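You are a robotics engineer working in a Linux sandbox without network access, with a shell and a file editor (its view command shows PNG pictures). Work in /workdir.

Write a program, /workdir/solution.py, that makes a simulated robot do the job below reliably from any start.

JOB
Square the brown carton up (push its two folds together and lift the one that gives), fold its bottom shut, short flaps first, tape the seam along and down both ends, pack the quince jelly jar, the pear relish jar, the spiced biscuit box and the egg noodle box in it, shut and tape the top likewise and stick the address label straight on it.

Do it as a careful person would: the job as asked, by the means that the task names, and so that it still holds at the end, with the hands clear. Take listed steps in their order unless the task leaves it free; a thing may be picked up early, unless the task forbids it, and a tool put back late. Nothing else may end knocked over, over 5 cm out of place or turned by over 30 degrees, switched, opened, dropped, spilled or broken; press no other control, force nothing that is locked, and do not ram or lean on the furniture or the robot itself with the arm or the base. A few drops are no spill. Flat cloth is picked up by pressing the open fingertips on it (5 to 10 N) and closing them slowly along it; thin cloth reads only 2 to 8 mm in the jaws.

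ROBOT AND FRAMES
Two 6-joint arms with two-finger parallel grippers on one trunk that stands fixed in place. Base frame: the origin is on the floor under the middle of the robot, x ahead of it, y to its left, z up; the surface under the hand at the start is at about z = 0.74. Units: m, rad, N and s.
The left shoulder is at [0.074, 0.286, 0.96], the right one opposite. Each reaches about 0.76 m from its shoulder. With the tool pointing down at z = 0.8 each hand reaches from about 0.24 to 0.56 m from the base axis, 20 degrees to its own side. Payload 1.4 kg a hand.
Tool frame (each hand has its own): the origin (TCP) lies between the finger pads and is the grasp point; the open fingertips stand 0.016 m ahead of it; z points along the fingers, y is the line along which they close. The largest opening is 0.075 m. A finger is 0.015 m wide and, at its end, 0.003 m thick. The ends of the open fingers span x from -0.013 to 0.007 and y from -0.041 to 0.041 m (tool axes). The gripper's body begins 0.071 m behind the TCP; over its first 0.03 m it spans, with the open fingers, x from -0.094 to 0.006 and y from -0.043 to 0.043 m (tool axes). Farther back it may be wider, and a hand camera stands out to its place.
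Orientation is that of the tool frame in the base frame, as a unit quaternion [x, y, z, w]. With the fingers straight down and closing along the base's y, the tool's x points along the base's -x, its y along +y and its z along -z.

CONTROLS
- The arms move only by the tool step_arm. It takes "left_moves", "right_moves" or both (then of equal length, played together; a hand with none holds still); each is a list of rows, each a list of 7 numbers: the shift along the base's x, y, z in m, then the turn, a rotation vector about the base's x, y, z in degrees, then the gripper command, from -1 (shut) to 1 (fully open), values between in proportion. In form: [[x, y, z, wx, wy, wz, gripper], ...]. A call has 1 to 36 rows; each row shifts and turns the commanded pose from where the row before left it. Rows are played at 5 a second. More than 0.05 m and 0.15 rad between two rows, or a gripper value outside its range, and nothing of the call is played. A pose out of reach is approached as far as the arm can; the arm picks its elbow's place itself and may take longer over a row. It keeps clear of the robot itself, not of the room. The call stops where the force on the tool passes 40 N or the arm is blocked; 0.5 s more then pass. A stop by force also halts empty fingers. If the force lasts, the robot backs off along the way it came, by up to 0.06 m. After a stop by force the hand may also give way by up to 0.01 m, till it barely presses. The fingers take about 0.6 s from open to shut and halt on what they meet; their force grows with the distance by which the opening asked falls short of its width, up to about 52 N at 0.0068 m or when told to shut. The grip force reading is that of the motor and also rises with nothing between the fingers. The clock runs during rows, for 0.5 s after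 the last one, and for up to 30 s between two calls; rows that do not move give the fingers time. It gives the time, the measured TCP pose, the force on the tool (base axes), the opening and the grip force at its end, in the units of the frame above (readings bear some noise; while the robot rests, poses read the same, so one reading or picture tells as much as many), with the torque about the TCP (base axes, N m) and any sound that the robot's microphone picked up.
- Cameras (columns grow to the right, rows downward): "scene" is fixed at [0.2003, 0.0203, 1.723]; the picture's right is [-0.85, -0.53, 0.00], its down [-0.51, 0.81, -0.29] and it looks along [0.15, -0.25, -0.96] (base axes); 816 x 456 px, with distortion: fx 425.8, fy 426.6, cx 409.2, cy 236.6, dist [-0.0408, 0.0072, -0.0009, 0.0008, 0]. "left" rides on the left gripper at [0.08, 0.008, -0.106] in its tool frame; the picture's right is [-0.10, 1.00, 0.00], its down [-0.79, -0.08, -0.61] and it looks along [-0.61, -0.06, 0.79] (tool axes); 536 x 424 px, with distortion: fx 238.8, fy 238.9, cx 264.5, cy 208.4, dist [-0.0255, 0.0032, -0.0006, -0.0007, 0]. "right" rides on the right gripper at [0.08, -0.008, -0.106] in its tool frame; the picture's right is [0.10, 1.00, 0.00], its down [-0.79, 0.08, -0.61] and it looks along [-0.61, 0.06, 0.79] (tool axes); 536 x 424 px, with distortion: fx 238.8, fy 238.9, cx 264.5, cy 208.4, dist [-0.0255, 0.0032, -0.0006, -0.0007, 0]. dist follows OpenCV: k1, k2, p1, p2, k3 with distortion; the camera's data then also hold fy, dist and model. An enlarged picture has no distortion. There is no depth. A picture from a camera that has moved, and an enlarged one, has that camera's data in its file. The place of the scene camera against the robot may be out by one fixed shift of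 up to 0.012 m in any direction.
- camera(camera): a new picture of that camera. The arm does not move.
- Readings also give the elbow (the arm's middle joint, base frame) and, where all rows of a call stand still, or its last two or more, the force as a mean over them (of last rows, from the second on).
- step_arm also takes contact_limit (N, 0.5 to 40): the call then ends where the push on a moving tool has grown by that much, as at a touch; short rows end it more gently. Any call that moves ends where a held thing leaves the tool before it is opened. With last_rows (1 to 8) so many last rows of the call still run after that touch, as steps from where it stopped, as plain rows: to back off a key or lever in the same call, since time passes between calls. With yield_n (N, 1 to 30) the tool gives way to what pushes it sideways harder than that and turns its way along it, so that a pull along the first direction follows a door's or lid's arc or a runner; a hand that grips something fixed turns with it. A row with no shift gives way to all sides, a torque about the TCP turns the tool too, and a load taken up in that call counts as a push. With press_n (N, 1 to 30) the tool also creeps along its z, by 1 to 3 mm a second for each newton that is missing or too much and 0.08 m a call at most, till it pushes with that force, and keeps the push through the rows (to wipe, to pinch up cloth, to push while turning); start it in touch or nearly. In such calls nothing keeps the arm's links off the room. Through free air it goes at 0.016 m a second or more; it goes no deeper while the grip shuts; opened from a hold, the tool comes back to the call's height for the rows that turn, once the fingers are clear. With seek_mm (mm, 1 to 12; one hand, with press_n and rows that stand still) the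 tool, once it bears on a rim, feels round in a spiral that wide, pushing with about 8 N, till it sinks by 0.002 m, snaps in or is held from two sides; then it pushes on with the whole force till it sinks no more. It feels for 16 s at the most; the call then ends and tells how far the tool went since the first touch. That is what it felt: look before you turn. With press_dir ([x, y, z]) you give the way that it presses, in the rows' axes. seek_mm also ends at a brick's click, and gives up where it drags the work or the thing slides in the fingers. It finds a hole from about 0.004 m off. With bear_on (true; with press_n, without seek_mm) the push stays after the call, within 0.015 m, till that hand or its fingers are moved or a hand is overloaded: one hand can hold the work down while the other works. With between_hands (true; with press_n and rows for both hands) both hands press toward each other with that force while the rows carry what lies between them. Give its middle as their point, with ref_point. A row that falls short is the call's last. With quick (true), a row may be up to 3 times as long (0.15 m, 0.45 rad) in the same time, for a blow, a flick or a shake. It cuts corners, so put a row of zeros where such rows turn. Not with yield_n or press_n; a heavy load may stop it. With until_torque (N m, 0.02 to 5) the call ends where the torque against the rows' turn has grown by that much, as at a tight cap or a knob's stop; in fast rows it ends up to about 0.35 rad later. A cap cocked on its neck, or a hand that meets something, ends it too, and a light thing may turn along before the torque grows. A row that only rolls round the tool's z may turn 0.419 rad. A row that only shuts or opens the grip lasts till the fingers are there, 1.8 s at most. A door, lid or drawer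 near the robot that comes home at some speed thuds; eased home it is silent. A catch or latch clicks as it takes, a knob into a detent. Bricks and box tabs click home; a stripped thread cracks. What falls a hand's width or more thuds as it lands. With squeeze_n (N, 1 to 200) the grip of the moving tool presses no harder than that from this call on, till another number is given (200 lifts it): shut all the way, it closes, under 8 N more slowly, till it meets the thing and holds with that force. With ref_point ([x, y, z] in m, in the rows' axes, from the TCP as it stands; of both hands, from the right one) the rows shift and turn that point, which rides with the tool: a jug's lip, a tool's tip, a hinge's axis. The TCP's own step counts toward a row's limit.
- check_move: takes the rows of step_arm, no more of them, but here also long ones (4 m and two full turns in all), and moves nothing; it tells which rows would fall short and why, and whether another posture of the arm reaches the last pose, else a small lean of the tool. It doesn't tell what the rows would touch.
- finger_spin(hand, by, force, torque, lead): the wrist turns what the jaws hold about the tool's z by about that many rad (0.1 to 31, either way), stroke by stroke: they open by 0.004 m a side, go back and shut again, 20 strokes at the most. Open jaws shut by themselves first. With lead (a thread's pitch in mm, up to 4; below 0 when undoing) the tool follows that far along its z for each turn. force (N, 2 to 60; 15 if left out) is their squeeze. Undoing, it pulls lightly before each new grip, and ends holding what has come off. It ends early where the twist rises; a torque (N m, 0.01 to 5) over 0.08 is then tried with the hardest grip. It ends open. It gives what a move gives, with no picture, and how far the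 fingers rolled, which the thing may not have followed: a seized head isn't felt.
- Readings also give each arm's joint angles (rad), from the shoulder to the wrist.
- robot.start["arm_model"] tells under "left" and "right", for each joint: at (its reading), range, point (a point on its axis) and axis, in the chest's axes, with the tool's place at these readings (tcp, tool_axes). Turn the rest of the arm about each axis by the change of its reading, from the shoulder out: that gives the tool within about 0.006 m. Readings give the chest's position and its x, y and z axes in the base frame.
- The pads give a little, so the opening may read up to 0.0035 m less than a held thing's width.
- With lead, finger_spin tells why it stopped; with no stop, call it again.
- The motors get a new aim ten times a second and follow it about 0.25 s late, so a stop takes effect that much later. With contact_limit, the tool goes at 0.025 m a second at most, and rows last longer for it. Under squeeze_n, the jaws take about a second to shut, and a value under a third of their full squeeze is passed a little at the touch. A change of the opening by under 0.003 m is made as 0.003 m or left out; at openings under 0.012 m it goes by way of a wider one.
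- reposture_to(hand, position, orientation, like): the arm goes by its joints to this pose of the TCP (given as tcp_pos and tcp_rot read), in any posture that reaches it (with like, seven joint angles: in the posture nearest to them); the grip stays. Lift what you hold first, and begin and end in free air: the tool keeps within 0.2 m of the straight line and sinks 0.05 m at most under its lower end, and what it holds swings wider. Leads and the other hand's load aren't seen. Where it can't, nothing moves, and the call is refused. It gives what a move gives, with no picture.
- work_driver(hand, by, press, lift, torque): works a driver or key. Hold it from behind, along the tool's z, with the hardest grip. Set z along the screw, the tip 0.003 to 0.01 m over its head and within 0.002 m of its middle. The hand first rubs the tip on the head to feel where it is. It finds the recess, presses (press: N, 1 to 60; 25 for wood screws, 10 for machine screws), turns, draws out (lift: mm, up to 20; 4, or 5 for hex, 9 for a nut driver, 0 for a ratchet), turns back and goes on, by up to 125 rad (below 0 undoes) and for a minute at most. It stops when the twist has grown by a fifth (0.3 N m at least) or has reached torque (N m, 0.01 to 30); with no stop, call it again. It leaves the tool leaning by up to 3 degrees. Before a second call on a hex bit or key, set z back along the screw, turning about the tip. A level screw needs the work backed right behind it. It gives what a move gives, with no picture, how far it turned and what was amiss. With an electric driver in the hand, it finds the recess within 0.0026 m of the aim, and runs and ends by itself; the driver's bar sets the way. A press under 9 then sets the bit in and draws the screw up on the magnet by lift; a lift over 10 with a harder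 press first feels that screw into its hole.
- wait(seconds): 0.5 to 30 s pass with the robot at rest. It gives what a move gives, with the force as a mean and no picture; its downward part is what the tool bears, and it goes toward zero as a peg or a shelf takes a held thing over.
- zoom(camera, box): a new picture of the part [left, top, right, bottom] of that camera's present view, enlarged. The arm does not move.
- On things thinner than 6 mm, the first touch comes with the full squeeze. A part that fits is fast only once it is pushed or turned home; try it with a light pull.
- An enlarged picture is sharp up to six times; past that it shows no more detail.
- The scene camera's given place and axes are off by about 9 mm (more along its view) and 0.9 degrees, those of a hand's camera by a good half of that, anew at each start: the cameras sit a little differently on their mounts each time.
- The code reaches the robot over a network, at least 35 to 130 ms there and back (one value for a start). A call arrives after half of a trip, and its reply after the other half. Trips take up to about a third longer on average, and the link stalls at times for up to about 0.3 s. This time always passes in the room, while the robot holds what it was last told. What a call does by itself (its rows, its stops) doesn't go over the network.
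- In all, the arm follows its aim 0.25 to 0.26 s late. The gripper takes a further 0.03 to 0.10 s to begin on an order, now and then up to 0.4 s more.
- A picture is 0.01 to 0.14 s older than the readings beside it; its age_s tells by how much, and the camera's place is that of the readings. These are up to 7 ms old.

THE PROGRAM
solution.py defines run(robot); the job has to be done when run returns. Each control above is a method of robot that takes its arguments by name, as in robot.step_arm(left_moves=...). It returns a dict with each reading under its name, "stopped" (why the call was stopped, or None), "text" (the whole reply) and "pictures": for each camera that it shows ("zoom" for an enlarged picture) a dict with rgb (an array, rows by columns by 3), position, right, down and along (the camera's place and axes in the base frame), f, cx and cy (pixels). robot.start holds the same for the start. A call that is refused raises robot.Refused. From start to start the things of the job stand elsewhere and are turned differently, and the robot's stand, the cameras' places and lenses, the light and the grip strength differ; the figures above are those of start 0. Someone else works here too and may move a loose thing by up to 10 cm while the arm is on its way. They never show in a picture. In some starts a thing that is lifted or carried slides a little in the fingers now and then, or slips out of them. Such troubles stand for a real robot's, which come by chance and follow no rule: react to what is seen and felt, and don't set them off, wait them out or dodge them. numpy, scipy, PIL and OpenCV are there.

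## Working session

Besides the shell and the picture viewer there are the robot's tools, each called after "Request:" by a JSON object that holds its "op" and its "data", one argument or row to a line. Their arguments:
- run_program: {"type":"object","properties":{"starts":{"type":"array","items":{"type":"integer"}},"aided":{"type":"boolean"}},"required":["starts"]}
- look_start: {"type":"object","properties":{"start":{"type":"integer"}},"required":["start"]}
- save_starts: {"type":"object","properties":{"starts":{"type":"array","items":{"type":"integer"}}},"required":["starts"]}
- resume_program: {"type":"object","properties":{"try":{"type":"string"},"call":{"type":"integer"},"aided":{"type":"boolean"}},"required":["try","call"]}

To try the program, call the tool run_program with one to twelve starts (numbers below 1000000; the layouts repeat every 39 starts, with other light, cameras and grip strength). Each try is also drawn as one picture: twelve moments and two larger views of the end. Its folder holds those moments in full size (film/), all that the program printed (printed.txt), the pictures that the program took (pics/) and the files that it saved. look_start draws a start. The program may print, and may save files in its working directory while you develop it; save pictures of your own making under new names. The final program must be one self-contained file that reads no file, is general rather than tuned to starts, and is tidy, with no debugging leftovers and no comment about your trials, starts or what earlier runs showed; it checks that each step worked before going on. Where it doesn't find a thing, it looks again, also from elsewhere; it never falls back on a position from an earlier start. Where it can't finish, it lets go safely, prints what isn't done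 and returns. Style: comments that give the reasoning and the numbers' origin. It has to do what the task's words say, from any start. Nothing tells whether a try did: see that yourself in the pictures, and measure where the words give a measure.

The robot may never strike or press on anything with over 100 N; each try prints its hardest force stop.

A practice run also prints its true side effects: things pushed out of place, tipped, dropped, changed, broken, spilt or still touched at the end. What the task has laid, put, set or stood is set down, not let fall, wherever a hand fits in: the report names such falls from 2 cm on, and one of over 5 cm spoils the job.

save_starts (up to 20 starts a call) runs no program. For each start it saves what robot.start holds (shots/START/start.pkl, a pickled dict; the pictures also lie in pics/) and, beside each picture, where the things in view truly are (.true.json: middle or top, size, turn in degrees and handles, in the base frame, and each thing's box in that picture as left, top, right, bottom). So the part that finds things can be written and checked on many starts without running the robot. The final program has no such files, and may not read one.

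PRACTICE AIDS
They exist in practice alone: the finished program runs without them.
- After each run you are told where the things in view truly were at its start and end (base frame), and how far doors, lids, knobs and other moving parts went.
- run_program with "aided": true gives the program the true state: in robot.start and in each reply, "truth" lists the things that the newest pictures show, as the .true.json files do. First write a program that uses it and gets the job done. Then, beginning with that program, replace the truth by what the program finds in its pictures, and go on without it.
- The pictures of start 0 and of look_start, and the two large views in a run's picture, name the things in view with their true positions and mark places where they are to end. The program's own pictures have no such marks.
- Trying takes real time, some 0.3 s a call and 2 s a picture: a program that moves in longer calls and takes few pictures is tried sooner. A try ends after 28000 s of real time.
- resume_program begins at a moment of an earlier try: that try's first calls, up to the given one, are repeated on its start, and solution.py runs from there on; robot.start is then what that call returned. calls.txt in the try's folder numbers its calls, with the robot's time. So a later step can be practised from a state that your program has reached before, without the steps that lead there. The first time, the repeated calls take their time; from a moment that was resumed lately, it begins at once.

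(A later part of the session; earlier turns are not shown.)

```bash
cd /workdir && cat src/i_flaps.py | sed -n 1,343p
```

```text
# ---------------------------------------------------------------- handling the carton by its flaps

TIPPED = 43
SPRUNG = 40  # where a long flap rests that was folded flat and let go
BACK = Pose(-0.045 * Z)  # a hand's way in to a pinch and out of it


def work_place(shop):
    """The frame on the table where the carton stands: between the boards, in both hands' reach."""
    board, x = shop.board.pose, max(0.42, shop.front(-0.18) + 0.095)
    y = board.p[1] + (x - board.p[0]) * board.R[1, 1] / board.R[0, 1]
    return level(x, np.clip(-0.18, y - 0.33, y - 0.26), -90, TABLE)


def pinches(alongs, slants, depth=0.014):
    """Poses of a hand in a flap's frame: so far along the free edge, the fingers slanting by so much toward +x."""
    return [Pose((along, 0, FLAP - depth), axes(vec(sin(slant), 0, -cos(slant)), y=sign * Y))
            for along in alongs for slant in slants for sign in (1, -1)]


def tipped(carton, angle):
    """A lying carton with its near end raised by an angle, about the far edge that it rests on."""
    edge = carton.pose @ vec(0, 0, -DEEP - (0.002 if carton.floored else FLAP))
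    return carton.but(pose=carton.pose.turned(rot(carton.pose.R[:, 0], -angle), vec(*edge[:2], TABLE)))


def take_flap(shop, arm, side, grips, later, tip=0, mate=True):
    """Pinch a flap with the best of the grips; later(carton) lists the states that the hand will follow.

    With tip, the hand comes from so much above, and its lower finger tips the carton up to suit."""
    rig = shop.rig

    def closing(grip, share):
        start, end = (tipped(shop.carton, angle).flap(side) for angle in (share * tip, tip))
        edge = vec(grip.p[0], 0, FLAP)
        return Pose(start @ edge + end.R @ (grip.p - edge + (1 - share) * 0.0004 * tip * Y), end.R @ grip.R)

    for _ in range(4):
        now, width = shop.carton.without(side), 0.036 + 0.0005 * tip
        states = [(state.flap(side), state.without(side)) for state in later(tipped(shop.carton, tip))]
        grip = shop.choose(arm, [(grip, [(closing(grip, 0), width, *now), (closing(grip, 0) @ BACK, width, *now)]
                                  + [(frame @ grip, 0, *shapes) for frame, shapes in states]) for grip in grips], mate=mate)
        shop.go(arm, closing(grip, 0) @ BACK, grip=width)
        if shop.carton_moved(**{side: 5}):
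            continue
        rig.move(arm, closing(grip, 0), step=0.012)
        rig.settle(arm)
        rig.move(arm, *(closing(grip, share) for share in steps(0, 1, 2 / (8 + tip))), grip=0.008)
        rig.move(arm, arm.target, grip=0, rows=4, squeeze_n=25)
        shop.note("pinch")
        if 0.001 < arm.width < 0.006:
            shop.carton, arm.pinch = tipped(shop.carton, tip), (side, grip)
            return grip
        let_go(shop, arm)
        shop.see_carton(arm, shift=0.02, **{side: 10})
    raise Trouble(f"the {arm.name} hand does not get hold of the carton's {side} flap")


def let_go(shop, arm, opening=0.025):
    arm.pinch = None
    shop.rig.move(arm, arm.target, grip=opening, rows=3)
    shop.rig.move(arm, arm.target @ BACK, step=0.012)


def swing(shop, arm, angle, press=3):
    """Turn the pinched flap about its crease, pressing down so that the light carton stays put."""
    side, grip = arm.pinch
    angles = steps(shop.carton.folds[side], angle, 7)
    shop.rig.move(arm, *(shop.carton.flap(side, each) @ grip for each in angles), force=-press * Z)
    shop.carton = shop.carton.but(**{side: angle})


def leaning(carton, angle):
    """A standing carton leaning toward the robot by an angle, about the near edge that it rests on."""
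    edge = carton.flap("near").p
    return carton.but(pose=carton.pose.turned(rot(carton.pose.R[:, 0], angle), vec(*edge[:2], TABLE)))


def stand_up(shop, place):
    """Lift the lying carton by its upper flap, and stand it on a place with that flap up."""
    rig, right = shop.rig, shop.right

    def carried(carton, count=3):
        """The wrist cannot point straight down so far out. So it lands the carton leaning, and bends the flap to right it."""
        end = carton.but(pose=place).resting()
        states = [(carton.but(pose=carton.pose.toward(leaning(end, 16).pose, share)), share) for share in steps(0, 1, 1 / count)]
        return ([state.but(pose=state.pose + (TABLE - state.lowest + 0.025 * sin(180 * share) ** 0.5) * Z) for state, share in states]
                + [leaning(end, angle).but(far=12 - 0.75 * angle) for angle in steps(16, 0, 40 / count)])

    if not shop.carton.lying:
        return
    shop.maybe = [shop.carton.but(pose=place).resting(), shop.carton]
    middle = -WIDE * sin(shop.carton.skew)  # over its centre of mass, or it would swing in the jaws
    grip = take_flap(shop, right, "far", pinches([middle], range(-40, 41, 10)), carried, TIPPED)
    rig.move(right, *(state.flap("far") @ grip for state in carried(shop.carton, 16)))
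    rig.move(right, right.target, force=-1.5 * Z, rows=2)
    shop.carton = shop.maybe[0]
    shop.note("stood")
    rig.move(right, right.target + 0.01 * shop.carton.pose.R[:, 1], grip=0.055, rows=8)
    let_go(shop, right, 0.055)
    if shop.see_carton(shop.left, guesses=shop.maybe, shift=0.012, skew=4, far=5).lying:
        raise Trouble("the carton does not stand")


def take_short(shop, side, later):
    """The right hand pinches a short flap toward its near end, from where it can follow the later states of the carton."""
    sign = 1 if side == "right" else -1
    grips = pinches([0.04 * sign, 0.03 * sign, 0.02 * sign], range(0, -41 * sign, -10 * sign), 0.012)
    return take_flap(shop, shop.right, side, grips, lambda carton: later)


def bent(carton, side):
    return [carton.but(skew=0, **{side: angle}) for angle in (28, 56)]


def stands_on(shop, place):
    off = place.inv() @ shop.carton.pose
    return norm(off.p[:2]) < 0.012 and abs(heading(off.R[:, 0])) < 4


def draw_to(shop, place, skews=(0,), bend=True):
    """Draw the standing carton onto a place by its right flap, which the hand then still holds, to skew or bend it."""
    right, end = shop.right, shop.carton.but(pose=place).resting()
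    take_short(shop, "right", [end.but(skew=skew) for skew in skews] + bend * bent(end, "right"))
    for _ in range(3):
        if stands_on(shop, place):
            break
        start, end = shop.carton, shop.carton.but(pose=place).resting()
        shop.maybe = [start.but(pose=start.pose.toward(end.pose, share)) for share in (1, 0.5, 0)]
        lag = start.flap("right").inv() @ right.target
        shop.rig.move(right, *(start.but(pose=start.pose.toward(end.pose, share)).flap("right") @ lag
                               for share in steps(0, 1, 0.15)), step=0.012)
        shop.see_carton(guesses=[end], skew=0.01 if end.floored else 3, right=3)


def square_up(shop):
    """Skew the standing carton the other way, till it springs back to square and no farther."""
    rig, left, right = shop.rig, shop.left, shop.right
    skews = (20, 0, -25, -46)
    draw_to(shop, work_place(shop), (*skews, -58))
    shop.maybe = [shop.carton.but(skew=skew) for skew in (0, 20, 40, -20)]

    def shear(skew):
        states = [shop.carton.but(skew=each) for each in steps(shop.carton.skew, skew, 6)]
        rig.play({arm: [arm.solve(state.flap(arm.pinch[0]) @ arm.pinch[1]) for state in states] for arm in rig.arms})
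        rig.settle(left, right, within=0.003)
        shop.carton = states[-1]

    # The creases yield beyond some 40 degrees, take their set within seconds, and end at 45.
    for seconds in (8, 12, 16, 20):
        if abs(shop.carton.skew) < 3:
            break
        take_flap(shop, left, "near", pinches((0.06, 0.04, 0.02), range(-70, -39, 5), 0.012),
                  lambda carton: [carton.but(skew=skew) for skew in skews], mate=False)
        back = shop.carton.skew < 0
        shear(45 if back else -45)
        rig.move(right, right.target.turned(rot(Z, 0 if back else 12), right.target.p), rows=3)
        shop.note("over")
        rig.robot.wait(seconds=1 if back else seconds)
        shear(0)
        left.pinch = None
        rig.move(left, left.target, grip=0.04, rows=4)
        rig.move(left, left.target + 0.04 * Z, step=0.015)
        shop.park(left)
        shop.see_carton(left, skew=5)
    if abs(shop.carton.skew) > 6:
        raise Trouble("the carton does not stay square")


def start_folds(shop):
    """Bend the short flaps in between the long ones. Pushed from upright, they would catch on their edges."""
    right = shop.right
    if not right.pinch and not stands_on(shop, work_place(shop)):
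        draw_to(shop, work_place(shop))
    for side in ("right", "left"):
        shop.maybe = [shop.carton, shop.carton.but(**{side: 25})]
        if shop.carton.folds[side] < 12:
            if not right.pinch:
                take_short(shop, side, bent(shop.carton, side))
            swing(shop, right, 56, 4)
            shop.note("prefold")
            swing(shop, right, 26, 2)
        if right.pinch:
            let_go(shop, right)
        if shop.see_carton(skew=2, **{side: 10}).folds[side] < 10:
            raise Trouble(f"the {side} flap does not stay bent")


def side_pinches(side):
    """The left hand's pinches at the left end of a long flap, from where it can fold it."""
    sign = 1 if side == "far" else -1
    return pinches([-0.082 * sign, -0.075 * sign], [slant * sign for slant in (40, 50, 60, 70, 80)], 0.018)


def on_flap(carton, side, angle, R, at, along, out=0.055, gap=0.0):
    """The pose with axes R whose point at lies on a flap's outer face, so far along and out from its crease."""
    return at_point(carton.flap(side, angle) @ vec(along, SHEET / 2 + gap, out), R, at)


def over_far_half(carton):
    """The right hand's axes on the flaps: leaning away from the robot, it leaves the near flap room to pass."""
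    return carton.pose.R @ axes(vec(0, sin(24), -cos(24)), x=-Y)


def press_shorts(shop):
    """Push both short flaps flat, one against the other, and leave them under the right hand's two fingers."""
    rig, left, right = shop.rig, shop.left, shop.right
    outer = vec(-0.001, -0.038, TIP[2])

    def by_right(angle, gap=0.0):
        # On its way the fingertip slips some 4 mm toward the crease, so it is aimed that much beyond its place.
        return on_flap(shop.carton, "right", angle, over_far_half(shop.carton), outer, -0.02, 0.061, gap)

    def by_left(angle, gap=0.0, key=None):
        azimuth, tilt, roll, along = key or chosen
        R = lean(heading(shop.carton.pose.R[:, 0]) + azimuth, tilt, roll)
        return on_flap(shop.carton, "left", angle, R, foremost(R, -shop.carton.flap("left", angle).R[:, 1]), along, 0.045, gap)

    for _ in range(4):
        longs = [shop.carton.leaf(side) for side in ("near", "far")]
        keys = itertools.product((-10, 0, 10, 20), (40, 50, 60, 70), (-30, 0, 30), (-0.03, -0.015, 0))
        chosen = shop.choose(left, [(key, [(by_left(angle, gap, key), 0, *longs) for angle, gap in ((25, 0.015), (55, 0), (92, 0))])
                                    for key in keys], mate=[shop.mate(left, by_right(90), WIDEST)])
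        shop.go(right, by_right(shop.carton.folds["right"], 0.015), grip=WIDEST)
        shop.go(left, by_left(shop.carton.folds["left"], 0.015), grip=0)
        if not shop.carton_moved(left=5, right=5):
            break
    paths, forces = {}, {}
    # From 44 degrees on the left flap goes first, or its edge would meet the right hand's inner finger.
    for arm, side, by, at in ((left, "left", by_left, TIP), (right, "right", by_right, outer)):
        rest = shop.carton.folds[side]
        halfway = max(rest - 5, 44)
        angles = np.interp(steps(-0.15, 1, 0.04), (0, 0.25, 0.55, 0.65, 1),
                           (rest - 5, halfway, *[92 if arm is left else halfway] * 2, 92))
        paths[arm] = [arm.solve(by(angle)) for angle in angles]
        forces[arm] = [(at, -np.interp(angle - rest, (0, 30), (0, 2.5)) * shop.carton.flap(side, angle).R[:, 1]) for angle in angles]
    rig.play(paths, forces)
    shop.note("shorts")
    rig.play({right: [right.goal], left: left.line(left.target + 0.02 * Z, rows=3)}, {right: (TIP, -4.5 * Z)})
    rig.move(left, left.target + 0.03 * Z - 0.07 * shop.carton.pose.R[:, 0])
    rig.settle(right)
    shop.carton = shop.carton.but(left=90, right=90)
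    # Each finger overlaps its flap by 11 mm; a flap that is 5 degrees short of flat bars the long ones.
    off = shop.see_carton(skew=2, left=10, right=10).pose.inv() @ right.tip
    log('OFF', off.round(4))
    if abs(off[0]) > 0.007 or off[2] > 0.007:
        raise Trouble("the short flaps are not flat")


def fold_long(shop, side):
    """Fold a long flap nearly flat by its left end, which the left hand then still holds."""
    left, rest, grips = shop.left, shop.carton.folds[side], side_pinches(side)
    # The farther it is folded, the lower the wrist comes down over the label's feeder.
    options = [(grip, [(shop.carton.flap(side, 75) @ grip, 0, *shop.carton.without(side))]) for grip in grips]
    end = 75 if shop.rank(left, options)[0] > 0.6 else 67
    take_flap(shop, left, side, grips, lambda carton: [carton.but(**{side: angle}) for angle in (40, end)])
    swing(shop, left, max(rest, 36))
    shop.note("part")
    if norm(left.pose.p - left.target.p) > 0.012:
        swing(shop, left, rest, 0)
        let_go(shop, left)
        raise Trouble(f"a short flap bars the {side} one")
    swing(shop, left, end)
    shop.note("folded")


def folding_states(carton):
    """How the flaps stand when they are let go, stage by stage."""
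    return [carton.but(**dict(zip(SIDES, folds))) for folds in (
        (52, 52, 0, 0), (25, 25, 0, 0), (52, 30, 0, 0), (88, 88, SPRUNG, 0), (88, 88, SPRUNG, SPRUNG), (88, 88, 62, 62))]


def fold_shut(shop):
    """Fold both long flaps over the short ones, which they then lock down even where they spring back."""
    rig, left, right = shop.rig, shop.left, shop.right
    if shop.carton.folds["far"] > 20:
        hold_longs(shop)
        return
    if shop.carton.folds["near"] < 20:
        shop.maybe = folding_states(shop.carton)[:3]
        press_shorts(shop)
    shop.maybe = folding_states(shop.carton)[:4]
    fold_long(shop, "near")
    # The right hand changes from the short flaps to the near one, which now holds them down.
    R = over_far_half(shop.carton)
    nearly, flat = (on_flap(shop.carton, "near", angle, R, foremost(R, -Z), -0.05, 0.045)
                    for angle in (shop.carton.folds["near"] - 2, 90))
    if right.force:
        rig.move(right, right.target + 0.05 * Z, step=0.02)
        rig.move(right, nearly + 0.03 * Z, grip=0)
    else:
        shop.go(right, nearly + 0.03 * Z, grip=0)
    rig.move(right, nearly, force=-2 * Z, step=0.01)
    let_go(shop, left, 0.012)
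    rig.move(right, flat, force=-8 * Z, rows=4)
    shop.carton = shop.carton.but(near=90)
    shop.see_carton(near=5)
    shop.maybe = folding_states(shop.carton)[3:]
    fold_long(shop, "far")
    swing(shop, left, 45, 1)
    let_go(shop, left)
    shop.see_carton(far=10)
    hold_longs(shop)


def sprung_states(carton):
    """The carton with its long flaps flat, and as they may rise when they are not held."""
    return [carton.but(left=90, right=90, near=near, far=far) for near, far in ((90, 90), (70, 70), (45, 45), (90, 50), (50, 90))]


def seen_flat(shop):
    flat = min(shop.see_carton(guesses=sprung_states(shop.carton), near=3, far=3).folds.values()) > 80
    if flat:
        shop.carton = sprung_states(shop.carton)[0]
    return flat


def hold_longs(shop):
    """Come down on the long flaps with a finger on each, and follow them till they are flat."""
    rig, left, carton = shop.rig, shop.left, shop.carton

    def hand(R, share):
        near, far = (carton.flap(side, share * 90 + (1 - share) * carton.folds[side]) @ vec(0, SHEET / 2, 0.048) for side in ("near", "far"))
        point = vec(*(near + far)[:2] / 2, max(near[2], far[2])) - 0.045 * carton.pose.R[:, 0]
        return at_point(point, R, vec(0.006, 0, TIP[2])), min(WIDEST, norm((far - near)[:2]) - 0.004)

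    R = shop.choose(left, [(R, [(*hand(R, 1), *carton.walls), (hand(R, 0)[0] + 0.035 * Z, WIDEST)])
                           for R in (lean(heading(carton.pose.R[:, 0]), tilt) for tilt in (45, 55, 65, 72))])
    shop.go(left, hand(R, 0)[0] + 0.035 * Z, grip=hand(R, 0)[1] + 0.004 * (carton.folds["near"] > 80))
    rig.settle(left)
    rig.move(left, hand(R, 0)[0], step=0.01)
    rig.move(left, *(hand(R, share)[0] for share in steps(0, 1, 0.12)), grip=hand(R, 1)[1], force=-8 * Z)
    shop.carton = carton.but(near=90, far=90)
    if shop.right.force:
        rig.move(shop.right, shop.right.target @ Pose(-0.08 * Z), step=0.02)
    shop.note("held")
    if left.pose.p[2] < left.target.p[2] - 0.015:
        shop.maybe = folding_states(carton)
        raise Trouble("the long flaps are not under the left hand")
    if not seen_flat(shop):
        raise Trouble("the left hand does not hold the long flaps flat")
```

Request:
{"op": "run_program", "data": {
  "starts": [212,213,214,215,216,217,218,219,220,221,222,223]
}}

```text
start 212: the program ran to its end; ended at 1738 s after 1022 calls; force stops 0; side effects: none; picture: runs/061_start212/film.png
truly, at the start (base frame, m): quince jelly jar middle [0.401, 0.173, 0.782], turned -93.0 degrees; brown carton inside top [0.479, -0.11, 0.811], turned -103.0 degrees; pear relish jar middle [0.396, 0.077, 0.782], turned -93.0 degrees; spiced biscuit box middle [0.486, 0.172, 0.776], turned -93.0 degrees; egg noodle box middle [0.48, 0.062, 0.781], turned -93.0 degrees; address label middle [0.603, 0.114, 0.823], turned -93.0 degrees; brown carton front bottom flap middle [0.439, -0.101, 0.742], turned to 0.0 degrees (shut 90.0, open 0.0); brown carton left bottom flap middle [0.45, -0.075, 0.748], turned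 to 0.0 degrees (shut 90.0, open 0.0); brown carton back bottom flap middle [0.409, -0.232, 0.75], turned to 0.0 degrees (shut 90.0, open 0.0); brown carton left wall middle [0.529, -0.093, 0.748], turned to 2.0 degrees (shut 90.0, open 0.0); brown carton back wall middle [0.492, -0.252, 0.75], turned to 178.0 degrees (shut 90.0, open 0.0); brown carton left top flap middle [0.608, -0.111, 0.748], turned to 0.0 degrees (shut 90.0, open 0.0); brown carton front top flap middle [0.605, -0.139, 0.742], turned to 0.0 degrees (shut 90.0, open 0.0); brown carton back top flap middle [0.575, -0.271, 0.75], turned to 0.0 degrees (shut 90.0, open 0.0); parts board middle [0.528, 0.118, 0.744], turned -93.0 degrees; label feeder middle [0.629, 0.112, 0.785], turned -93.0 degrees
truly, at the end (base frame, m): brown carton middle [0.485, -0.182, 0.792], turned -92.0 degrees; pear relish jar middle [0.378, -0.139, 0.781], turned 104.0 degrees; address label middle [0.418, -0.181, 0.845], turned 178.0 degrees; brown carton right top flap middle [0.413, -0.243, 0.839], turned to 89.8 degrees (shut 90.0, open 0.0); brown carton right wall middle [0.412, -0.277, 0.792], turned to 88.7 degrees (shut 90.0, open 0.0); brown carton back top flap middle [0.381, -0.181, 0.843], turned to 90.1 degrees (shut 90.0, open 0.0); brown carton back wall middle [0.346, -0.179, 0.792], turned to 91.3 degrees (shut 90.0, open 0.0)
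truly, parts that move: brown carton front bottom flap turns from 90 (shut) to 0 (open) degrees: 0 at the start, -1.5 to 90.3 on the way, 90 at the end; brown carton left bottom flap turns from 90 (shut) to 0 (open) degrees: 0 at the start, -1.6 to 97.2 on the way, 89.6 at the end; brown carton back bottom flap turns from 90 (shut) to 0 (open) degrees: 0 at the start, -4.1 to 90.3 on the way, 90 at the end; brown carton left wall turns from 90 (shut) to 0 (open) degrees: 2 at the start, 2 to 135 on the way, 88.7 at the end; brown carton back wall turns from 90 (shut) to 0 (open) degrees: 178 at the start, 45 to 178 on the way, 91.3 at the end; brown carton left top flap turns from 90 (shut) to 0 (open) degrees: 0 at the start, -2.2 to 94.9 on the way, 89.8 at the end; brown carton front top flap turns from 90 (shut) to 0 (open) degrees: 0 at the start, -0.4 to 90.3 on the way, 90.1 at the end; brown carton back top flap turns from 90 (shut) to 0 (open) degrees: 0 at the start, -0.4 to 90.2 on the way, 90.1 at the end
The job is done.

start 213: the program ran to its end; ended at 1717 s after 1018 calls; force stops 0; side effects: none; picture: runs/061_start213/film.png
truly, at the start (base frame, m): brown carton middle [0.372, -0.118, 0.742], turned -95.0 degrees; quince jelly jar middle [0.256, 0.171, 0.782], turned -92.0 degrees; brown carton inside top [0.327, -0.114, 0.811], turned -95.0 degrees; pear relish jar middle [0.252, 0.076, 0.782], turned -92.0 degrees; spiced biscuit box middle [0.341, 0.172, 0.776], turned -92.0 degrees; egg noodle box middle [0.336, 0.062, 0.781], turned -92.0 degrees; address label middle [0.459, 0.115, 0.823], turned -92.0 degrees; brown carton left bottom flap middle [0.293, -0.083, 0.748], turned to 0.0 degrees (shut 90.0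, open 0.0); brown carton front bottom flap middle [0.287, -0.11, 0.742], turned to 0.0 degrees (shut 90.0, open 0.0); brown carton left wall middle [0.374, -0.09, 0.748], turned to 2.0 degrees (shut 90.0, open 0.0); brown carton back bottom flap middle [0.275, -0.245, 0.75], turned to 0.0 degrees (shut 90.0, open 0.0); brown carton back wall middle [0.36, -0.252, 0.75], turned to 178.0 degrees (shut 90.0, open 0.0); parts board middle [0.384, 0.118, 0.744], turned -92.0 degrees; brown carton left top flap middle [0.455, -0.098, 0.748], turned to 0.0 degrees (shut 90.0, open 0.0); brown carton front top flap middle [0.456, -0.126, 0.742], turned to 0.0 degrees (shut 90.0, open 0.0); label feeder middle [0.485, 0.113, 0.785], turned -92.0 degrees
truly, at the end (base frame, m): brown carton middle [0.484, -0.195, 0.792], turned -95.0 degrees; address label middle [0.409, -0.199, 0.845], turned 175.0 degrees; blue tape gun middle [0.389, -0.478, 0.777], turned -22.0 degrees; parts board middle [0.386, -0.479, 0.744], turned -111.0 degrees; brown carton right top flap middle [0.409, -0.253, 0.839], turned to 89.7 degrees (shut 90.0, open 0.0); brown carton right wall middle [0.407, -0.288, 0.792], turned to 88.6 degrees (shut 90.0, open 0.0); brown carton back top flap middle [0.38, -0.19, 0.843], turned to 90.0 degrees (shut 90.0, open 0.0); brown carton back wall middle [0.346, -0.187, 0.792], turned to 91.4 degrees (shut 90.0, open 0.0); brown carton front top flap middle [0.45, -0.193, 0.843], turned to 90.0 degrees (shut 90.0, open 0.0)
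truly, parts that move: brown carton left bottom flap turns from 90 (shut) to 0 (open) degrees: 0 at the start, 0 to 96.8 on the way, 89.6 at the end; brown carton front bottom flap turns from 90 (shut) to 0 (open) degrees: 0 at the start, -0.6 to 90.3 on the way, 90 at the end; brown carton left wall turns from 90 (shut) to 0 (open) degrees: 2 at the start, 2 to 135 on the way, 88.6 at the end; brown carton back bottom flap turns from 90 (shut) to 0 (open) degrees: 0 at the start, -0.6 to 90.1 on the way, 90 at the end; brown carton back wall turns from 90 (shut) to 0 (open) degrees: 178 at the start, 45 to 178 on the way, 91.4 at the end; brown carton left top flap turns from 90 (shut) to 0 (open) degrees: 0 at the start, -2.6 to 95.5 on the way, 89.7 at the end; brown carton front top flap turns from 90 (shut) to 0 (open) degrees: 0 at the start, -1.4 to 90.3 on the way, 90 at the end; brown carton back top flap turns from 90 (shut) to 0 (open) degrees: 0 at the start, -1.7 to 90 on the way, 90 at the end
The job is done.

start 214: the program ran to its end; ended at 1801 s after 1097 calls; force stops 0; side effects: none; picture: runs/061_start214/film.png
truly, at the start (base frame, m): brown carton middle [0.453, -0.126, 0.742], turned -84.0 degrees; quince jelly jar middle [0.37, 0.18, 0.782], turned -90.0 degrees; brown carton inside top [0.409, -0.13, 0.811], turned -84.0 degrees; pear relish jar middle [0.371, 0.084, 0.782], turned -90.0 degrees; spiced biscuit box middle [0.455, 0.184, 0.776], turned -90.0 degrees; egg noodle box middle [0.456, 0.074, 0.781], turned -90.0 degrees; address label middle [0.575, 0.132, 0.823], turned -90.0 degrees; brown carton left bottom flap middle [0.37, -0.107, 0.748], turned to 0.0 degrees (shut 90.0, open 0.0);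 brown carton front bottom flap middle [0.369, -0.134, 0.742], turned to 0.0 degrees (shut 90.0, open 0.0); brown carton left wall middle [0.451, -0.099, 0.748], turned to 2.0 degrees (shut 90.0, open 0.0); brown carton back bottom flap middle [0.382, -0.269, 0.75], turned to 0.0 degrees (shut 90.0, open 0.0); parts board middle [0.5, 0.132, 0.744], turned -90.0 degrees; brown carton back wall middle [0.467, -0.26, 0.75], turned to 178.0 degrees (shut 90.0, open 0.0); brown carton left top flap middle [0.531, -0.09, 0.748], turned to 0.0 degrees (shut 90.0, open 0.0); label feeder middle [0.601, 0.133, 0.785], turned -90.0 degrees; brown carton front top flap middle [0.538, -0.118, 0.742], turned to 0.0 degrees (shut 90.0, open 0.0)
truly, at the end (base frame, m): brown carton middle [0.49, -0.174, 0.792], turned -91.0 degrees; pear relish jar middle [0.383, -0.133, 0.781], turned -90.0 degrees; address label middle [0.423, -0.185, 0.845], turned 179.0 degrees; brown carton right top flap middle [0.418, -0.238, 0.839], turned to 89.7 degrees (shut 90.0, open 0.0); brown carton right wall middle [0.419, -0.272, 0.792], turned to 88.0 degrees (shut 90.0, open 0.0); blue tape gun middle [0.471, -0.435, 0.777], turned 6.0 degrees; parts board middle [0.473, -0.436, 0.744], turned -84.0 degrees; brown carton back top flap middle [0.386, -0.177, 0.843], turned to 90.0 degrees (shut 90.0, open 0.0); brown carton back wall middle [0.352, -0.176, 0.792], turned to 92.0 degrees (shut 90.0, open 0.0)
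truly, parts that move: brown carton left bottom flap turns from 90 (shut) to 0 (open) degrees: 0 at the start, 0 to 94.8 on the way, 89.6 at the end; brown carton front bottom flap turns from 90 (shut) to 0 (open) degrees: 0 at the start, -1.2 to 90.3 on the way, 90 at the end; brown carton left wall turns from 90 (shut) to 0 (open) degrees: 2 at the start, 2 to 135 on the way, 88 at the end; brown carton back bottom flap turns from 90 (shut) to 0 (open) degrees: 0 at the start, -2.2 to 90.2 on the way, 90 at the end; brown carton back wall turns from 90 (shut) to 0 (open) degrees: 178 at the start, 45 to 178 on the way, 92 at the end; brown carton left top flap turns from 90 (shut) to 0 (open) degrees: 0 at the start, -2.4 to 94.9 on the way, 89.7 at the end; brown carton front top flap turns from 90 (shut) to 0 (open) degrees: 0 at the start, -0.5 to 90.3 on the way, 90 at the end; brown carton back top flap turns from 90 (shut) to 0 (open) degrees: 0 at the start, -0.4 to 90 on the way, 90 at the end
lay_label: the right hand cannot reach [ 0.42 -0.22  0.92]
The job is done.

start 215: the program ran to its end; ended at 1664 s after 1014 calls; force stops 0; side effects: none; picture: runs/061_start215/film.png
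truly, at the start (base frame, m): brown carton middle [0.457, -0.115, 0.742], turned -87.0 degrees; quince jelly jar middle [0.306, 0.169, 0.782], turned -83.0 degrees; brown carton inside top [0.413, -0.117, 0.811], turned -87.0 degrees; pear relish jar middle [0.317, 0.074, 0.782], turned -83.0 degrees; spiced biscuit box middle [0.39, 0.183, 0.776], turned -83.0 degrees; egg noodle box middle [0.402, 0.074, 0.781], turned -83.0 degrees; address label middle [0.515, 0.145, 0.823], turned -83.0 degrees; brown carton left bottom flap middle [0.375, -0.091, 0.748], turned to 0.0 degrees (shut 90.0, open 0.0); brown carton front bottom flap middle [0.372, -0.119, 0.742], turned to 0.0 degrees (shut 90.0, open 0.0); brown carton left wall middle [0.456, -0.088, 0.748], turned to 2.0 degrees (shut 90.0, open 0.0); brown carton back bottom flap middle [0.378, -0.254, 0.75], turned to 0.0 degrees (shut 90.0, open 0.0); brown carton back wall middle [0.463, -0.25, 0.75], turned to 178.0 degrees (shut 90.0, open 0.0); brown carton left top flap middle [0.537, -0.084, 0.748], turned to 0.0 degrees (shut 90.0, open 0.0); brown carton front top flap middle [0.542, -0.111, 0.742], turned to 0.0 degrees (shut 90.0, open 0.0); brown carton back top flap middle [0.548, -0.246, 0.75], turned to 0.0 degrees (shut 90.0, open 0.0); parts board middle [0.44, 0.136, 0.744], turned -83.0 degrees
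truly, at the end (base frame, m): brown carton middle [0.48, -0.187, 0.792], turned -94.0 degrees; address label middle [0.403, -0.185, 0.845], turned -5.0 degrees; blue tape gun middle [0.424, -0.497, 0.777], turned -7.0 degrees; parts board middle [0.427, -0.501, 0.744], turned -93.0 degrees; brown carton right top flap middle [0.405, -0.246, 0.839], turned to 89.9 degrees (shut 90.0, open 0.0); brown carton right wall middle [0.403, -0.28, 0.792], turned to 87.9 degrees (shut 90.0, open 0.0); brown carton back top flap middle [0.375, -0.184, 0.843], turned to 90.2 degrees (shut 90.0, open 0.0); brown carton back wall middle [0.341, -0.181, 0.792], turned to 92.1 degrees (shut 90.0, open 0.0)
truly, parts that move: brown carton left bottom flap turns from 90 (shut) to 0 (open) degrees: 0 at the start, 0 to 94.9 on the way, 89.6 at the end; brown carton front bottom flap turns from 90 (shut) to 0 (open) degrees: 0 at the start, -0.7 to 90.3 on the way, 90 at the end; brown carton left wall turns from 90 (shut) to 0 (open) degrees: 2 at the start, 2 to 135 on the way, 87.9 at the end; brown carton back bottom flap turns from 90 (shut) to 0 (open) degrees: 0 at the start, -1 to 90.3 on the way, 90 at the end; brown carton back wall turns from 90 (shut) to 0 (open) degrees: 178 at the start, 45 to 178 on the way, 92.1 at the end; brown carton left top flap turns from 90 (shut) to 0 (open) degrees: 0 at the start, -1.6 to 94.1 on the way, 89.9 at the end; brown carton front top flap turns from 90 (shut) to 0 (open) degrees: 0 at the start, -1.5 to 90.3 on the way, 90.2 at the end; brown carton back top flap turns from 90 (shut) to 0 (open) degrees: 0 at the start, -0.7 to 90.3 on the way, 90.2 at the end
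The job is done.

start 216: the program ran to its end; ended at 1845 s after 1129 calls; force stops 0; side effects: none; picture: runs/061_start216/film.png
truly, at the start (base frame, m): brown carton middle [0.4, -0.099, 0.742], turned -85.0 degrees; quince jelly jar middle [0.301, 0.178, 0.782], turned -86.0 degrees; brown carton inside top [0.355, -0.103, 0.811], turned -85.0 degrees; pear relish jar middle [0.307, 0.082, 0.782], turned -86.0 degrees; spiced biscuit box middle [0.385, 0.187, 0.776], turned -86.0 degrees; egg noodle box middle [0.392, 0.077, 0.781], turned -86.0 degrees; address label middle [0.508, 0.143, 0.823], turned -86.0 degrees; parts board middle [0.433, 0.138, 0.744], turned -86.0 degrees; label feeder middle [0.534, 0.144, 0.785], turned -86.0 degrees; brown carton left bottom flap middle [0.317, -0.078, 0.748], turned to 0.0 degrees (shut 90.0, open 0.0); brown carton front bottom flap middle [0.315, -0.106, 0.742], turned to 0.0 degrees (shut 90.0, open 0.0); brown carton left wall middle [0.397, -0.071, 0.748], turned to 2.0 degrees (shut 90.0, open 0.0); brown carton back bottom flap middle [0.326, -0.24, 0.75], turned to 0.0 degrees (shut 90.0, open 0.0); brown carton back wall middle [0.411, -0.233, 0.75], turned to 178.0 degrees (shut 90.0, open 0.0); brown carton left top flap middle [0.478, -0.064, 0.748], turned to 0.0 degrees (shut 90.0, open 0.0); brown carton front top flap middle [0.485, -0.092, 0.742], turned to 0.0 degrees (shut 90.0, open 0.0)
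truly, at the end (base frame, m): brown carton middle [0.491, -0.156, 0.792], turned -88.0 degrees; quince jelly jar middle [0.458, -0.116, 0.781], turned -55.0 degrees; address label middle [0.417, -0.163, 0.845], turned -177.0 degrees; blue tape gun middle [0.419, -0.498, 0.777], turned 6.0 degrees; parts board middle [0.424, -0.5, 0.744], turned -81.0 degrees; brown carton right top flap middle [0.423, -0.222, 0.839], turned to 89.8 degrees (shut 90.0, open 0.0); brown carton right wall middle [0.425, -0.257, 0.792], turned to 88.7 degrees (shut 90.0, open 0.0); brown carton back top flap middle [0.387, -0.163, 0.843], turned to 90.2 degrees (shut 90.0, open 0.0); brown carton back wall middle [0.352, -0.164, 0.792], turned to 91.3 degrees (shut 90.0, open 0.0)
truly, parts that move: brown carton left bottom flap turns from 90 (shut) to 0 (open) degrees: 0 at the start, 0 to 97 on the way, 89.6 at the end; brown carton front bottom flap turns from 90 (shut) to 0 (open) degrees: 0 at the start, -1.2 to 90.3 on the way, 90 at the end; brown carton left wall turns from 90 (shut) to 0 (open) degrees: 2 at the start, 2 to 135 on the way, 88.7 at the end; brown carton back bottom flap turns from 90 (shut) to 0 (open) degrees: 0 at the start, -1.7 to 90.3 on the way, 90 at the end; brown carton back wall turns from 90 (shut) to 0 (open) degrees: 178 at the start, 45 to 178 on the way, 91.3 at the end; brown carton left top flap turns from 90 (shut) to 0 (open) degrees: 0 at the start, -2.3 to 94.3 on the way, 89.8 at the end; brown carton front top flap turns from 90 (shut) to 0 (open) degrees: 0 at the start, -0.2 to 90.3 on the way, 90.2 at the end; brown carton back top flap turns from 90 (shut) to 0 (open) degrees: 0 at the start, -1.4 to 90.3 on the way, 90.2 at the end
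pack_next: stopped in row 3 (right hand): the held thing left the tool; the commanded pose is now the measured one
lay_label: the right hand cannot reach [ 0.42 -0.22  0.91]
The job is done.

start 217: the program ran to its end; ended at 1562 s after 988 calls; force stops 0; side effects: none; picture: runs/061_start217/film.png
truly, at the start (base frame, m): brown carton middle [0.473, -0.226, 0.742], turned -109.0 degrees; quince jelly jar middle [0.355, 0.077, 0.782], turned -91.0 degrees; brown carton inside top [0.431, -0.211, 0.811], turned -109.0 degrees; pear relish jar middle [0.352, -0.019, 0.782], turned -91.0 degrees; spiced biscuit box middle [0.44, 0.079, 0.776], turned -91.0 degrees; egg noodle box middle [0.437, -0.031, 0.781], turned -91.0 degrees; address label middle [0.558, 0.024, 0.823], turned -91.0 degrees; brown carton front bottom flap middle [0.393, -0.198, 0.742], turned to 0.0 degrees (shut 90.0, open 0.0); brown carton back bottom flap middle [0.349, -0.326, 0.75], turned to 0.0 degrees (shut 90.0, open 0.0); brown carton left bottom flap middle [0.405, -0.173, 0.748], turned to 0.0 degrees (shut 90.0, open 0.0); brown carton left wall middle [0.482, -0.2, 0.748], turned to 2.0 degrees (shut 90.0, open 0.0); brown carton back wall middle [0.43, -0.353, 0.75], turned to 178.0 degrees (shut 90.0, open 0.0); brown carton left top flap middle [0.559, -0.226, 0.748], turned to 0.0 degrees (shut 90.0, open 0.0); brown carton front top flap middle [0.554, -0.253, 0.742], turned to 0.0 degrees (shut 90.0, open 0.0); brown carton back top flap middle [0.511, -0.381, 0.75], turned to 0.0 degrees (shut 90.0, open 0.0); parts board middle [0.483, 0.026, 0.744], turned -91.0 degrees
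truly, at the end (base frame, m): brown carton middle [0.485, -0.231, 0.792], turned -87.0 degrees; pear relish jar middle [0.376, -0.197, 0.781], turned 130.0 degrees; address label middle [0.413, -0.24, 0.845], turned -177.0 degrees; brown carton right top flap middle [0.418, -0.298, 0.839], turned to 89.7 degrees (shut 90.0, open 0.0); brown carton right wall middle [0.42, -0.332, 0.792], turned to 88.7 degrees (shut 90.0, open 0.0); brown carton back top flap middle [0.381, -0.239, 0.843], turned to 90.0 degrees (shut 90.0, open 0.0); brown carton back wall middle [0.346, -0.24, 0.792], turned to 91.3 degrees (shut 90.0, open 0.0); blue tape gun middle [0.478, -0.594, 0.777], turned 3.0 degrees; brown carton front top flap middle [0.45, -0.232, 0.843], turned to 90.0 degrees (shut 90.0, open 0.0); parts board middle [0.478, -0.594, 0.744], turned -87.0 degrees; brown carton left top flap middle [0.413, -0.173, 0.839], turned to 89.7 degrees (shut 90.0, open 0.0)
truly, parts that move: brown carton front bottom flap turns from 90 (shut) to 0 (open) degrees: 0 at the start, -1.5 to 90.3 on the way, 90 at the end; brown carton back bottom flap turns from 90 (shut) to 0 (open) degrees: 0 at the start, -3.3 to 90.3 on the way, 90 at the end; brown carton left bottom flap turns from 90 (shut) to 0 (open) degrees: 0 at the start, 0 to 95.3 on the way, 89.6 at the end; brown carton left wall turns from 90 (shut) to 0 (open) degrees: 2 at the start, 2 to 135 on the way, 88.7 at the end; brown carton back wall turns from 90 (shut) to 0 (open) degrees: 178 at the start, 45 to 178 on the way, 91.3 at the end; brown carton left top flap turns from 90 (shut) to 0 (open) degrees: 0 at the start, -1.5 to 95 on the way, 89.7 at the end; brown carton front top flap turns from 90 (shut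) to 0 (open) degrees: 0 at the start, -1.2 to 90.3 on the way, 90 at the end; brown carton back top flap turns from 90 (shut) to 0 (open) degrees: 0 at the start, -0.6 to 90.1 on the way, 90 at the end
The job is done.

start 218: the program ran to its end; ended at 1655 s after 1035 calls; force stops 0; side effects: none; picture: runs/061_start218/film.png
truly, at the start (base frame, m): quince jelly jar middle [0.263, 0.023, 0.782], turned -89.0 degrees; brown carton inside top [0.31, -0.291, 0.811], turned -76.0 degrees; pear relish jar middle [0.264, -0.073, 0.782], turned -89.0 degrees; spiced biscuit box middle [0.348, 0.027, 0.776], turned -89.0 degrees; egg noodle box middle [0.349, -0.083, 0.781], turned -89.0 degrees; address label middle [0.469, -0.024, 0.823], turned -89.0 degrees; brown carton left bottom flap middle [0.267, -0.273, 0.748], turned to 0.0 degrees (shut 90.0, open 0.0); brown carton left wall middle [0.346, -0.253, 0.748], turned to 2.0 degrees (shut 90.0, open 0.0); brown carton front bottom flap middle [0.27, -0.301, 0.742], turned to 0.0 degrees (shut 90.0, open 0.0); brown carton left top flap middle [0.425, -0.233, 0.748], turned to 0.0 degrees (shut 90.0, open 0.0); brown carton front top flap middle [0.435, -0.258, 0.742], turned to 0.0 degrees (shut 90.0, open 0.0); brown carton back bottom flap middle [0.304, -0.431, 0.75], turned to 0.0 degrees (shut 90.0, open 0.0); brown carton back wall middle [0.386, -0.41, 0.75], turned to 178.0 degrees (shut 90.0, open 0.0); brown carton back top flap middle [0.469, -0.389, 0.75], turned to 0.0 degrees (shut 90.0, open 0.0); parts board middle [0.394, -0.024, 0.744], turned -89.0 degrees; label feeder middle [0.495, -0.023, 0.785], turned -89.0 degrees
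truly, at the end (base frame, m): brown carton middle [0.469, -0.281, 0.792], turned -87.0 degrees; pear relish jar middle [0.434, -0.246, 0.781], turned 14.0 degrees; address label middle [0.4, -0.288, 0.845], turned -176.0 degrees; brown carton right top flap middle [0.402, -0.351, 0.839], turned to 89.9 degrees (shut 90.0, open 0.0); brown carton back top flap middle [0.365, -0.293, 0.843], turned to 90.3 degrees (shut 90.0, open 0.0); brown carton right wall middle [0.405, -0.385, 0.792], turned to 87.3 degrees (shut 90.0, open 0.0); brown carton back wall middle [0.331, -0.295, 0.792], turned to 92.7 degrees (shut 90.0, open 0.0); blue tape gun middle [0.376, -0.646, 0.777], turned 1.0 degrees; brown carton front top flap middle [0.434, -0.283, 0.843], turned to 90.2 degrees (shut 90.0, open 0.0); parts board middle [0.38, -0.649, 0.744], turned -89.0 degrees; brown carton left top flap middle [0.398, -0.226, 0.839], turned to 89.9 degrees (shut 90.0, open 0.0); brown carton left wall middle [0.394, -0.192, 0.792], turned to 87.3 degrees (shut 90.0, open 0.0); brown carton left bottom flap middle [0.398, -0.226, 0.745], turned to 89.6 degrees (shut 90.0, open 0.0)
truly, parts that move: brown carton left bottom flap turns from 90 (shut) to 0 (open) degrees: 0 at the start, 0 to 92.6 on the way, 89.6 at the end; brown carton left wall turns from 90 (shut) to 0 (open) degrees: 2 at the start, 2 to 135 on the way, 87.3 at the end; brown carton front bottom flap turns from 90 (shut) to 0 (open) degrees: 0 at the start, -1.7 to 90.3 on the way, 90 at the end; brown carton left top flap turns from 90 (shut) to 0 (open) degrees: 0 at the start, -1.7 to 91.7 on the way, 89.9 at the end; brown carton front top flap turns from 90 (shut) to 0 (open) degrees: 0 at the start,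 -0.5 to 90.3 on the way, 90.2 at the end; brown carton back bottom flap turns from 90 (shut) to 0 (open) degrees: 0 at the start, -0.6 to 90.4 on the way, 90 at the end; brown carton back wall turns from 90 (shut) to 0 (open) degrees: 178 at the start, 45 to 178 on the way, 92.7 at the end; brown carton back top flap turns from 90 (shut) to 0 (open) degrees: 0 at the start, -0.5 to 90.4 on the way, 90.3 at the end
pack_next: stopped in row 5 (right hand): the held thing left the tool; the commanded pose is now the measured one
The job is done.

start 219: the program ran to its end; ended at 1560 s after 988 calls; force stops 0; side effects: none; picture: runs/061_start219/film.png
truly, at the start (base frame, m): brown carton middle [0.462, -0.26, 0.742], turned -85.0 degrees; quince jelly jar middle [0.358, 0.025, 0.782], turned -93.0 degrees; brown carton inside top [0.418, -0.264, 0.811], turned -85.0 degrees; pear relish jar middle [0.353, -0.071, 0.782], turned -93.0 degrees; spiced biscuit box middle [0.443, 0.025, 0.776], turned -93.0 degrees; egg noodle box middle [0.438, -0.085, 0.781], turned -93.0 degrees; address label middle [0.561, -0.033, 0.823], turned -93.0 degrees; brown carton left bottom flap middle [0.379, -0.239, 0.748], turned to 0.0 degrees (shut 90.0, open 0.0); brown carton front bottom flap middle [0.378, -0.267, 0.742], turned to 0.0 degrees (shut 90.0, open 0.0); brown carton left wall middle [0.46, -0.232, 0.748], turned to 2.0 degrees (shut 90.0, open 0.0); brown carton back bottom flap middle [0.389, -0.402, 0.75], turned to 0.0 degrees (shut 90.0, open 0.0); brown carton back wall middle [0.474, -0.394, 0.75], turned to 178.0 degrees (shut 90.0, open 0.0); brown carton left top flap middle [0.541, -0.225, 0.748], turned to 0.0 degrees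 (shut 90.0, open 0.0); brown carton front top flap middle [0.547, -0.253, 0.742], turned to 0.0 degrees (shut 90.0, open 0.0); parts board middle [0.486, -0.029, 0.744], turned -93.0 degrees; brown carton back top flap middle [0.559, -0.387, 0.75], turned to 0.0 degrees (shut 90.0, open 0.0)
truly, at the end (base frame, m): brown carton middle [0.492, -0.286, 0.792], turned -89.0 degrees; quince jelly jar middle [0.46, -0.247, 0.781], turned -52.0 degrees; address label middle [0.42, -0.297, 0.845], turned -179.0 degrees; brown carton right top flap middle [0.422, -0.351, 0.839], turned to 89.9 degrees (shut 90.0, open 0.0); brown carton back top flap middle [0.388, -0.291, 0.843], turned to 90.2 degrees (shut 90.0, open 0.0); brown carton right wall middle [0.423, -0.386, 0.792], turned to 87.9 degrees (shut 90.0, open 0.0); brown carton back wall middle [0.353, -0.292, 0.792], turned to 92.1 degrees (shut 90.0, open 0.0); brown carton front top flap middle [0.457, -0.286, 0.843], turned to 90.2 degrees (shut 90.0, open 0.0); brown carton left top flap middle [0.423, -0.226, 0.839], turned to 89.9 degrees (shut 90.0, open 0.0); blue tape gun middle [0.486, -0.608, 0.777], turned -3.0 degrees; parts board middle [0.485, -0.609, 0.744], turned -92.0 degrees; brown carton left wall middle [0.421, -0.192, 0.792], turned to 87.9 degrees (shut 90.0, open 0.0)
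truly, parts that move: brown carton left bottom flap turns from 90 (shut) to 0 (open) degrees: 0 at the start, -0.9 to 95.9 on the way, 89.6 at the end; brown carton front bottom flap turns from 90 (shut) to 0 (open) degrees: 0 at the start, -1.5 to 90.4 on the way, 90 at the end; brown carton left wall turns from 90 (shut) to 0 (open) degrees: 2 at the start, 2 to 135 on the way, 87.9 at the end; brown carton back bottom flap turns from 90 (shut) to 0 (open) degrees: 0 at the start, -3.8 to 90.3 on the way, 90 at the end; brown carton back wall turns from 90 (shut) to 0 (open) degrees: 178 at the start, 45 to 178 on the way, 92.1 at the end; brown carton left top flap turns from 90 (shut) to 0 (open) degrees: 0 at the start, -1.5 to 95.2 on the way, 89.9 at the end; brown carton front top flap turns from 90 (shut) to 0 (open) degrees: 0 at the start, -2.4 to 90.3 on the way, 90.2 at the end; brown carton back top flap turns from 90 (shut) to 0 (open) degrees: 0 at the start, -0.4 to 90.4 on the way, 90.2 at the end
The job is done.

start 220: the program ran to its end; ended at 1684 s after 1041 calls; force stops 0; side effects: none; picture: runs/061_start220/film.png
truly, at the start (base frame, m): brown carton middle [0.445, -0.1, 0.742], turned -92.0 degrees; quince jelly jar middle [0.37, 0.181, 0.782], turned -90.0 degrees; brown carton inside top [0.4, -0.099, 0.811], turned -92.0 degrees; pear relish jar middle [0.371, 0.085, 0.782], turned -90.0 degrees; spiced biscuit box middle [0.455, 0.185, 0.776], turned -90.0 degrees; egg noodle box middle [0.456, 0.075, 0.781], turned -90.0 degrees; address label middle [0.576, 0.134, 0.823], turned -90.0 degrees; brown carton left bottom flap middle [0.365, -0.07, 0.748], turned to 0.0 degrees (shut 90.0, open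 0.0); brown carton front bottom flap middle [0.36, -0.097, 0.742], turned to 0.0 degrees (shut 90.0, open 0.0); brown carton left wall middle [0.446, -0.073, 0.748], turned to 2.0 degrees (shut 90.0, open 0.0); brown carton back bottom flap middle [0.355, -0.232, 0.75], turned to 0.0 degrees (shut 90.0, open 0.0); brown carton back wall middle [0.44, -0.235, 0.75], turned to 178.0 degrees (shut 90.0, open 0.0); parts board middle [0.501, 0.133, 0.744], turned -90.0 degrees; brown carton left top flap middle [0.527, -0.076, 0.748], turned to 0.0 degrees (shut 90.0, open 0.0); brown carton front top flap middle [0.53, -0.103, 0.742], turned to 0.0 degrees (shut 90.0, open 0.0); brown carton back top flap middle [0.525, -0.238, 0.75], turned to 0.0 degrees (shut 90.0, open 0.0)
truly, at the end (base frame, m): brown carton middle [0.488, -0.191, 0.792], turned -90.0 degrees; pear relish jar middle [0.38, -0.151, 0.781], turned -85.0 degrees; address label middle [0.42, -0.192, 0.845], turned -179.0 degrees; brown carton right top flap middle [0.419, -0.253, 0.839], turned to 89.8 degrees (shut 90.0, open 0.0); brown carton right wall middle [0.419, -0.287, 0.792], turned to 90.5 degrees (shut 90.0, open 0.0); blue tape gun middle [0.468, -0.498, 0.777], turned 2.0 degrees; parts board middle [0.468, -0.499, 0.744], turned -87.0 degrees; brown carton back top flap middle [0.383, -0.19, 0.843], turned to 90.2 degrees (shut 90.0, open 0.0); brown carton back wall middle [0.349, -0.19, 0.792], turned to 89.5 degrees (shut 90.0, open 0.0); brown carton front top flap middle [0.453, -0.191, 0.843], turned to 90.2 degrees (shut 90.0, open 0.0)
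truly, parts that move: brown carton left bottom flap turns from 90 (shut) to 0 (open) degrees: 0 at the start, 0 to 97.2 on the way, 89.6 at the end; brown carton front bottom flap turns from 90 (shut) to 0 (open) degrees: 0 at the start, -4.2 to 90.3 on the way, 90 at the end; brown carton left wall turns from 90 (shut) to 0 (open) degrees: 2 at the start, 2 to 135 on the way, 90.5 at the end; brown carton back bottom flap turns from 90 (shut) to 0 (open) degrees: 0 at the start, -0.5 to 90.3 on the way, 90 at the end; brown carton back wall turns from 90 (shut) to 0 (open) degrees: 178 at the start, 45 to 178 on the way, 89.5 at the end; brown carton left top flap turns from 90 (shut) to 0 (open) degrees: 0 at the start, -1.5 to 94 on the way, 89.8 at the end; brown carton front top flap turns from 90 (shut) to 0 (open) degrees: 0 at the start, -0.5 to 90.3 on the way, 90.2 at the end; brown carton back top flap turns from 90 (shut) to 0 (open) degrees: 0 at the start, -0.4 to 90.3 on the way, 90.2 at the end
The job is done.

start 221: the program ran to its end; ended at 1635 s after 1004 calls; force stops 0; side effects: none; picture: runs/061_start221/film.png
truly, at the start (base frame, m): brown carton middle [0.437, -0.209, 0.742], turned -101.0 degrees; quince jelly jar middle [0.31, 0.077, 0.782], turned -91.0 degrees; brown carton inside top [0.393, -0.201, 0.811], turned -101.0 degrees; pear relish jar middle [0.309, -0.019, 0.782], turned -91.0 degrees; spiced biscuit box middle [0.396, 0.079, 0.776], turned -91.0 degrees; egg noodle box middle [0.394, -0.031, 0.781], turned -91.0 degrees; address label middle [0.515, 0.026, 0.823], turned -91.0 degrees; brown carton left bottom flap middle [0.362, -0.167, 0.748], turned to 0.0 degrees (shut 90.0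, open 0.0); brown carton front bottom flap middle [0.353, -0.193, 0.742], turned to 0.0 degrees (shut 90.0, open 0.0); brown carton left wall middle [0.442, -0.182, 0.748], turned to 2.0 degrees (shut 90.0, open 0.0); brown carton back bottom flap middle [0.327, -0.325, 0.75], turned to 0.0 degrees (shut 90.0, open 0.0); brown carton back wall middle [0.41, -0.342, 0.75], turned to 178.0 degrees (shut 90.0, open 0.0); brown carton right bottom flap middle [0.325, -0.353, 0.744], turned to -0.0 degrees (shut 90.0, open 0.0); brown carton right wall middle [0.405, -0.369, 0.744], turned to 2.0 degrees (shut 90.0, open 0.0); brown carton left top flap middle [0.522, -0.198, 0.748], turned to 0.0 degrees (shut 90.0, open 0.0); brown carton front top flap middle [0.52, -0.226, 0.742], turned to 0.0 degrees (shut 90.0, open 0.0)
truly, at the end (base frame, m): brown carton middle [0.48, -0.234, 0.792], turned -92.0 degrees; quince jelly jar middle [0.449, -0.194, 0.781], turned -72.0 degrees; address label middle [0.413, -0.239, 0.845], turned 180.0 degrees; brown carton right top flap middle [0.408, -0.294, 0.839], turned to 89.9 degrees (shut 90.0, open 0.0); brown carton right wall middle [0.407, -0.329, 0.792], turned to 89.0 degrees (shut 90.0, open 0.0); blue tape gun middle [0.426, -0.591, 0.777], turned -9.0 degrees; brown carton back top flap middle [0.376, -0.232, 0.843], turned to 90.2 degrees (shut 90.0, open 0.0); parts board middle [0.434, -0.589, 0.744], turned -100.0 degrees; brown carton back wall middle [0.342, -0.231, 0.792], turned to 91.0 degrees (shut 90.0, open 0.0); brown carton front top flap middle [0.446, -0.232, 0.843], turned to 90.2 degrees (shut 90.0, open 0.0); brown carton left top flap middle [0.414, -0.17, 0.839], turned to 89.9 degrees (shut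 90.0, open 0.0)
truly, parts that move: brown carton left bottom flap turns from 90 (shut) to 0 (open) degrees: 0 at the start, -0.2 to 93.6 on the way, 89.6 at the end; brown carton front bottom flap turns from 90 (shut) to 0 (open) degrees: 0 at the start, -2.2 to 90.3 on the way, 90 at the end; brown carton left wall turns from 90 (shut) to 0 (open) degrees: 2 at the start, 2 to 135 on the way, 89 at the end; brown carton back bottom flap turns from 90 (shut) to 0 (open) degrees: 0 at the start, -4.3 to 90.3 on the way, 90 at the end; brown carton back wall turns from 90 (shut) to 0 (open) degrees: 178 at the start, 45 to 178 on the way, 91 at the end; brown carton right bottom flap turns from 90 (shut) to 0 (open) degrees: -0 at the start, -4 to 92.6 on the way, 89.7 at the end; brown carton right wall turns from 90 (shut) to 0 (open) degrees: 2 at the start, 2 to 135 on the way, 89 at the end; brown carton left top flap turns from 90 (shut) to 0 (open) degrees: 0 at the start, -2.1 to 92.8 on the way, 89.9 at the end
The job is done.

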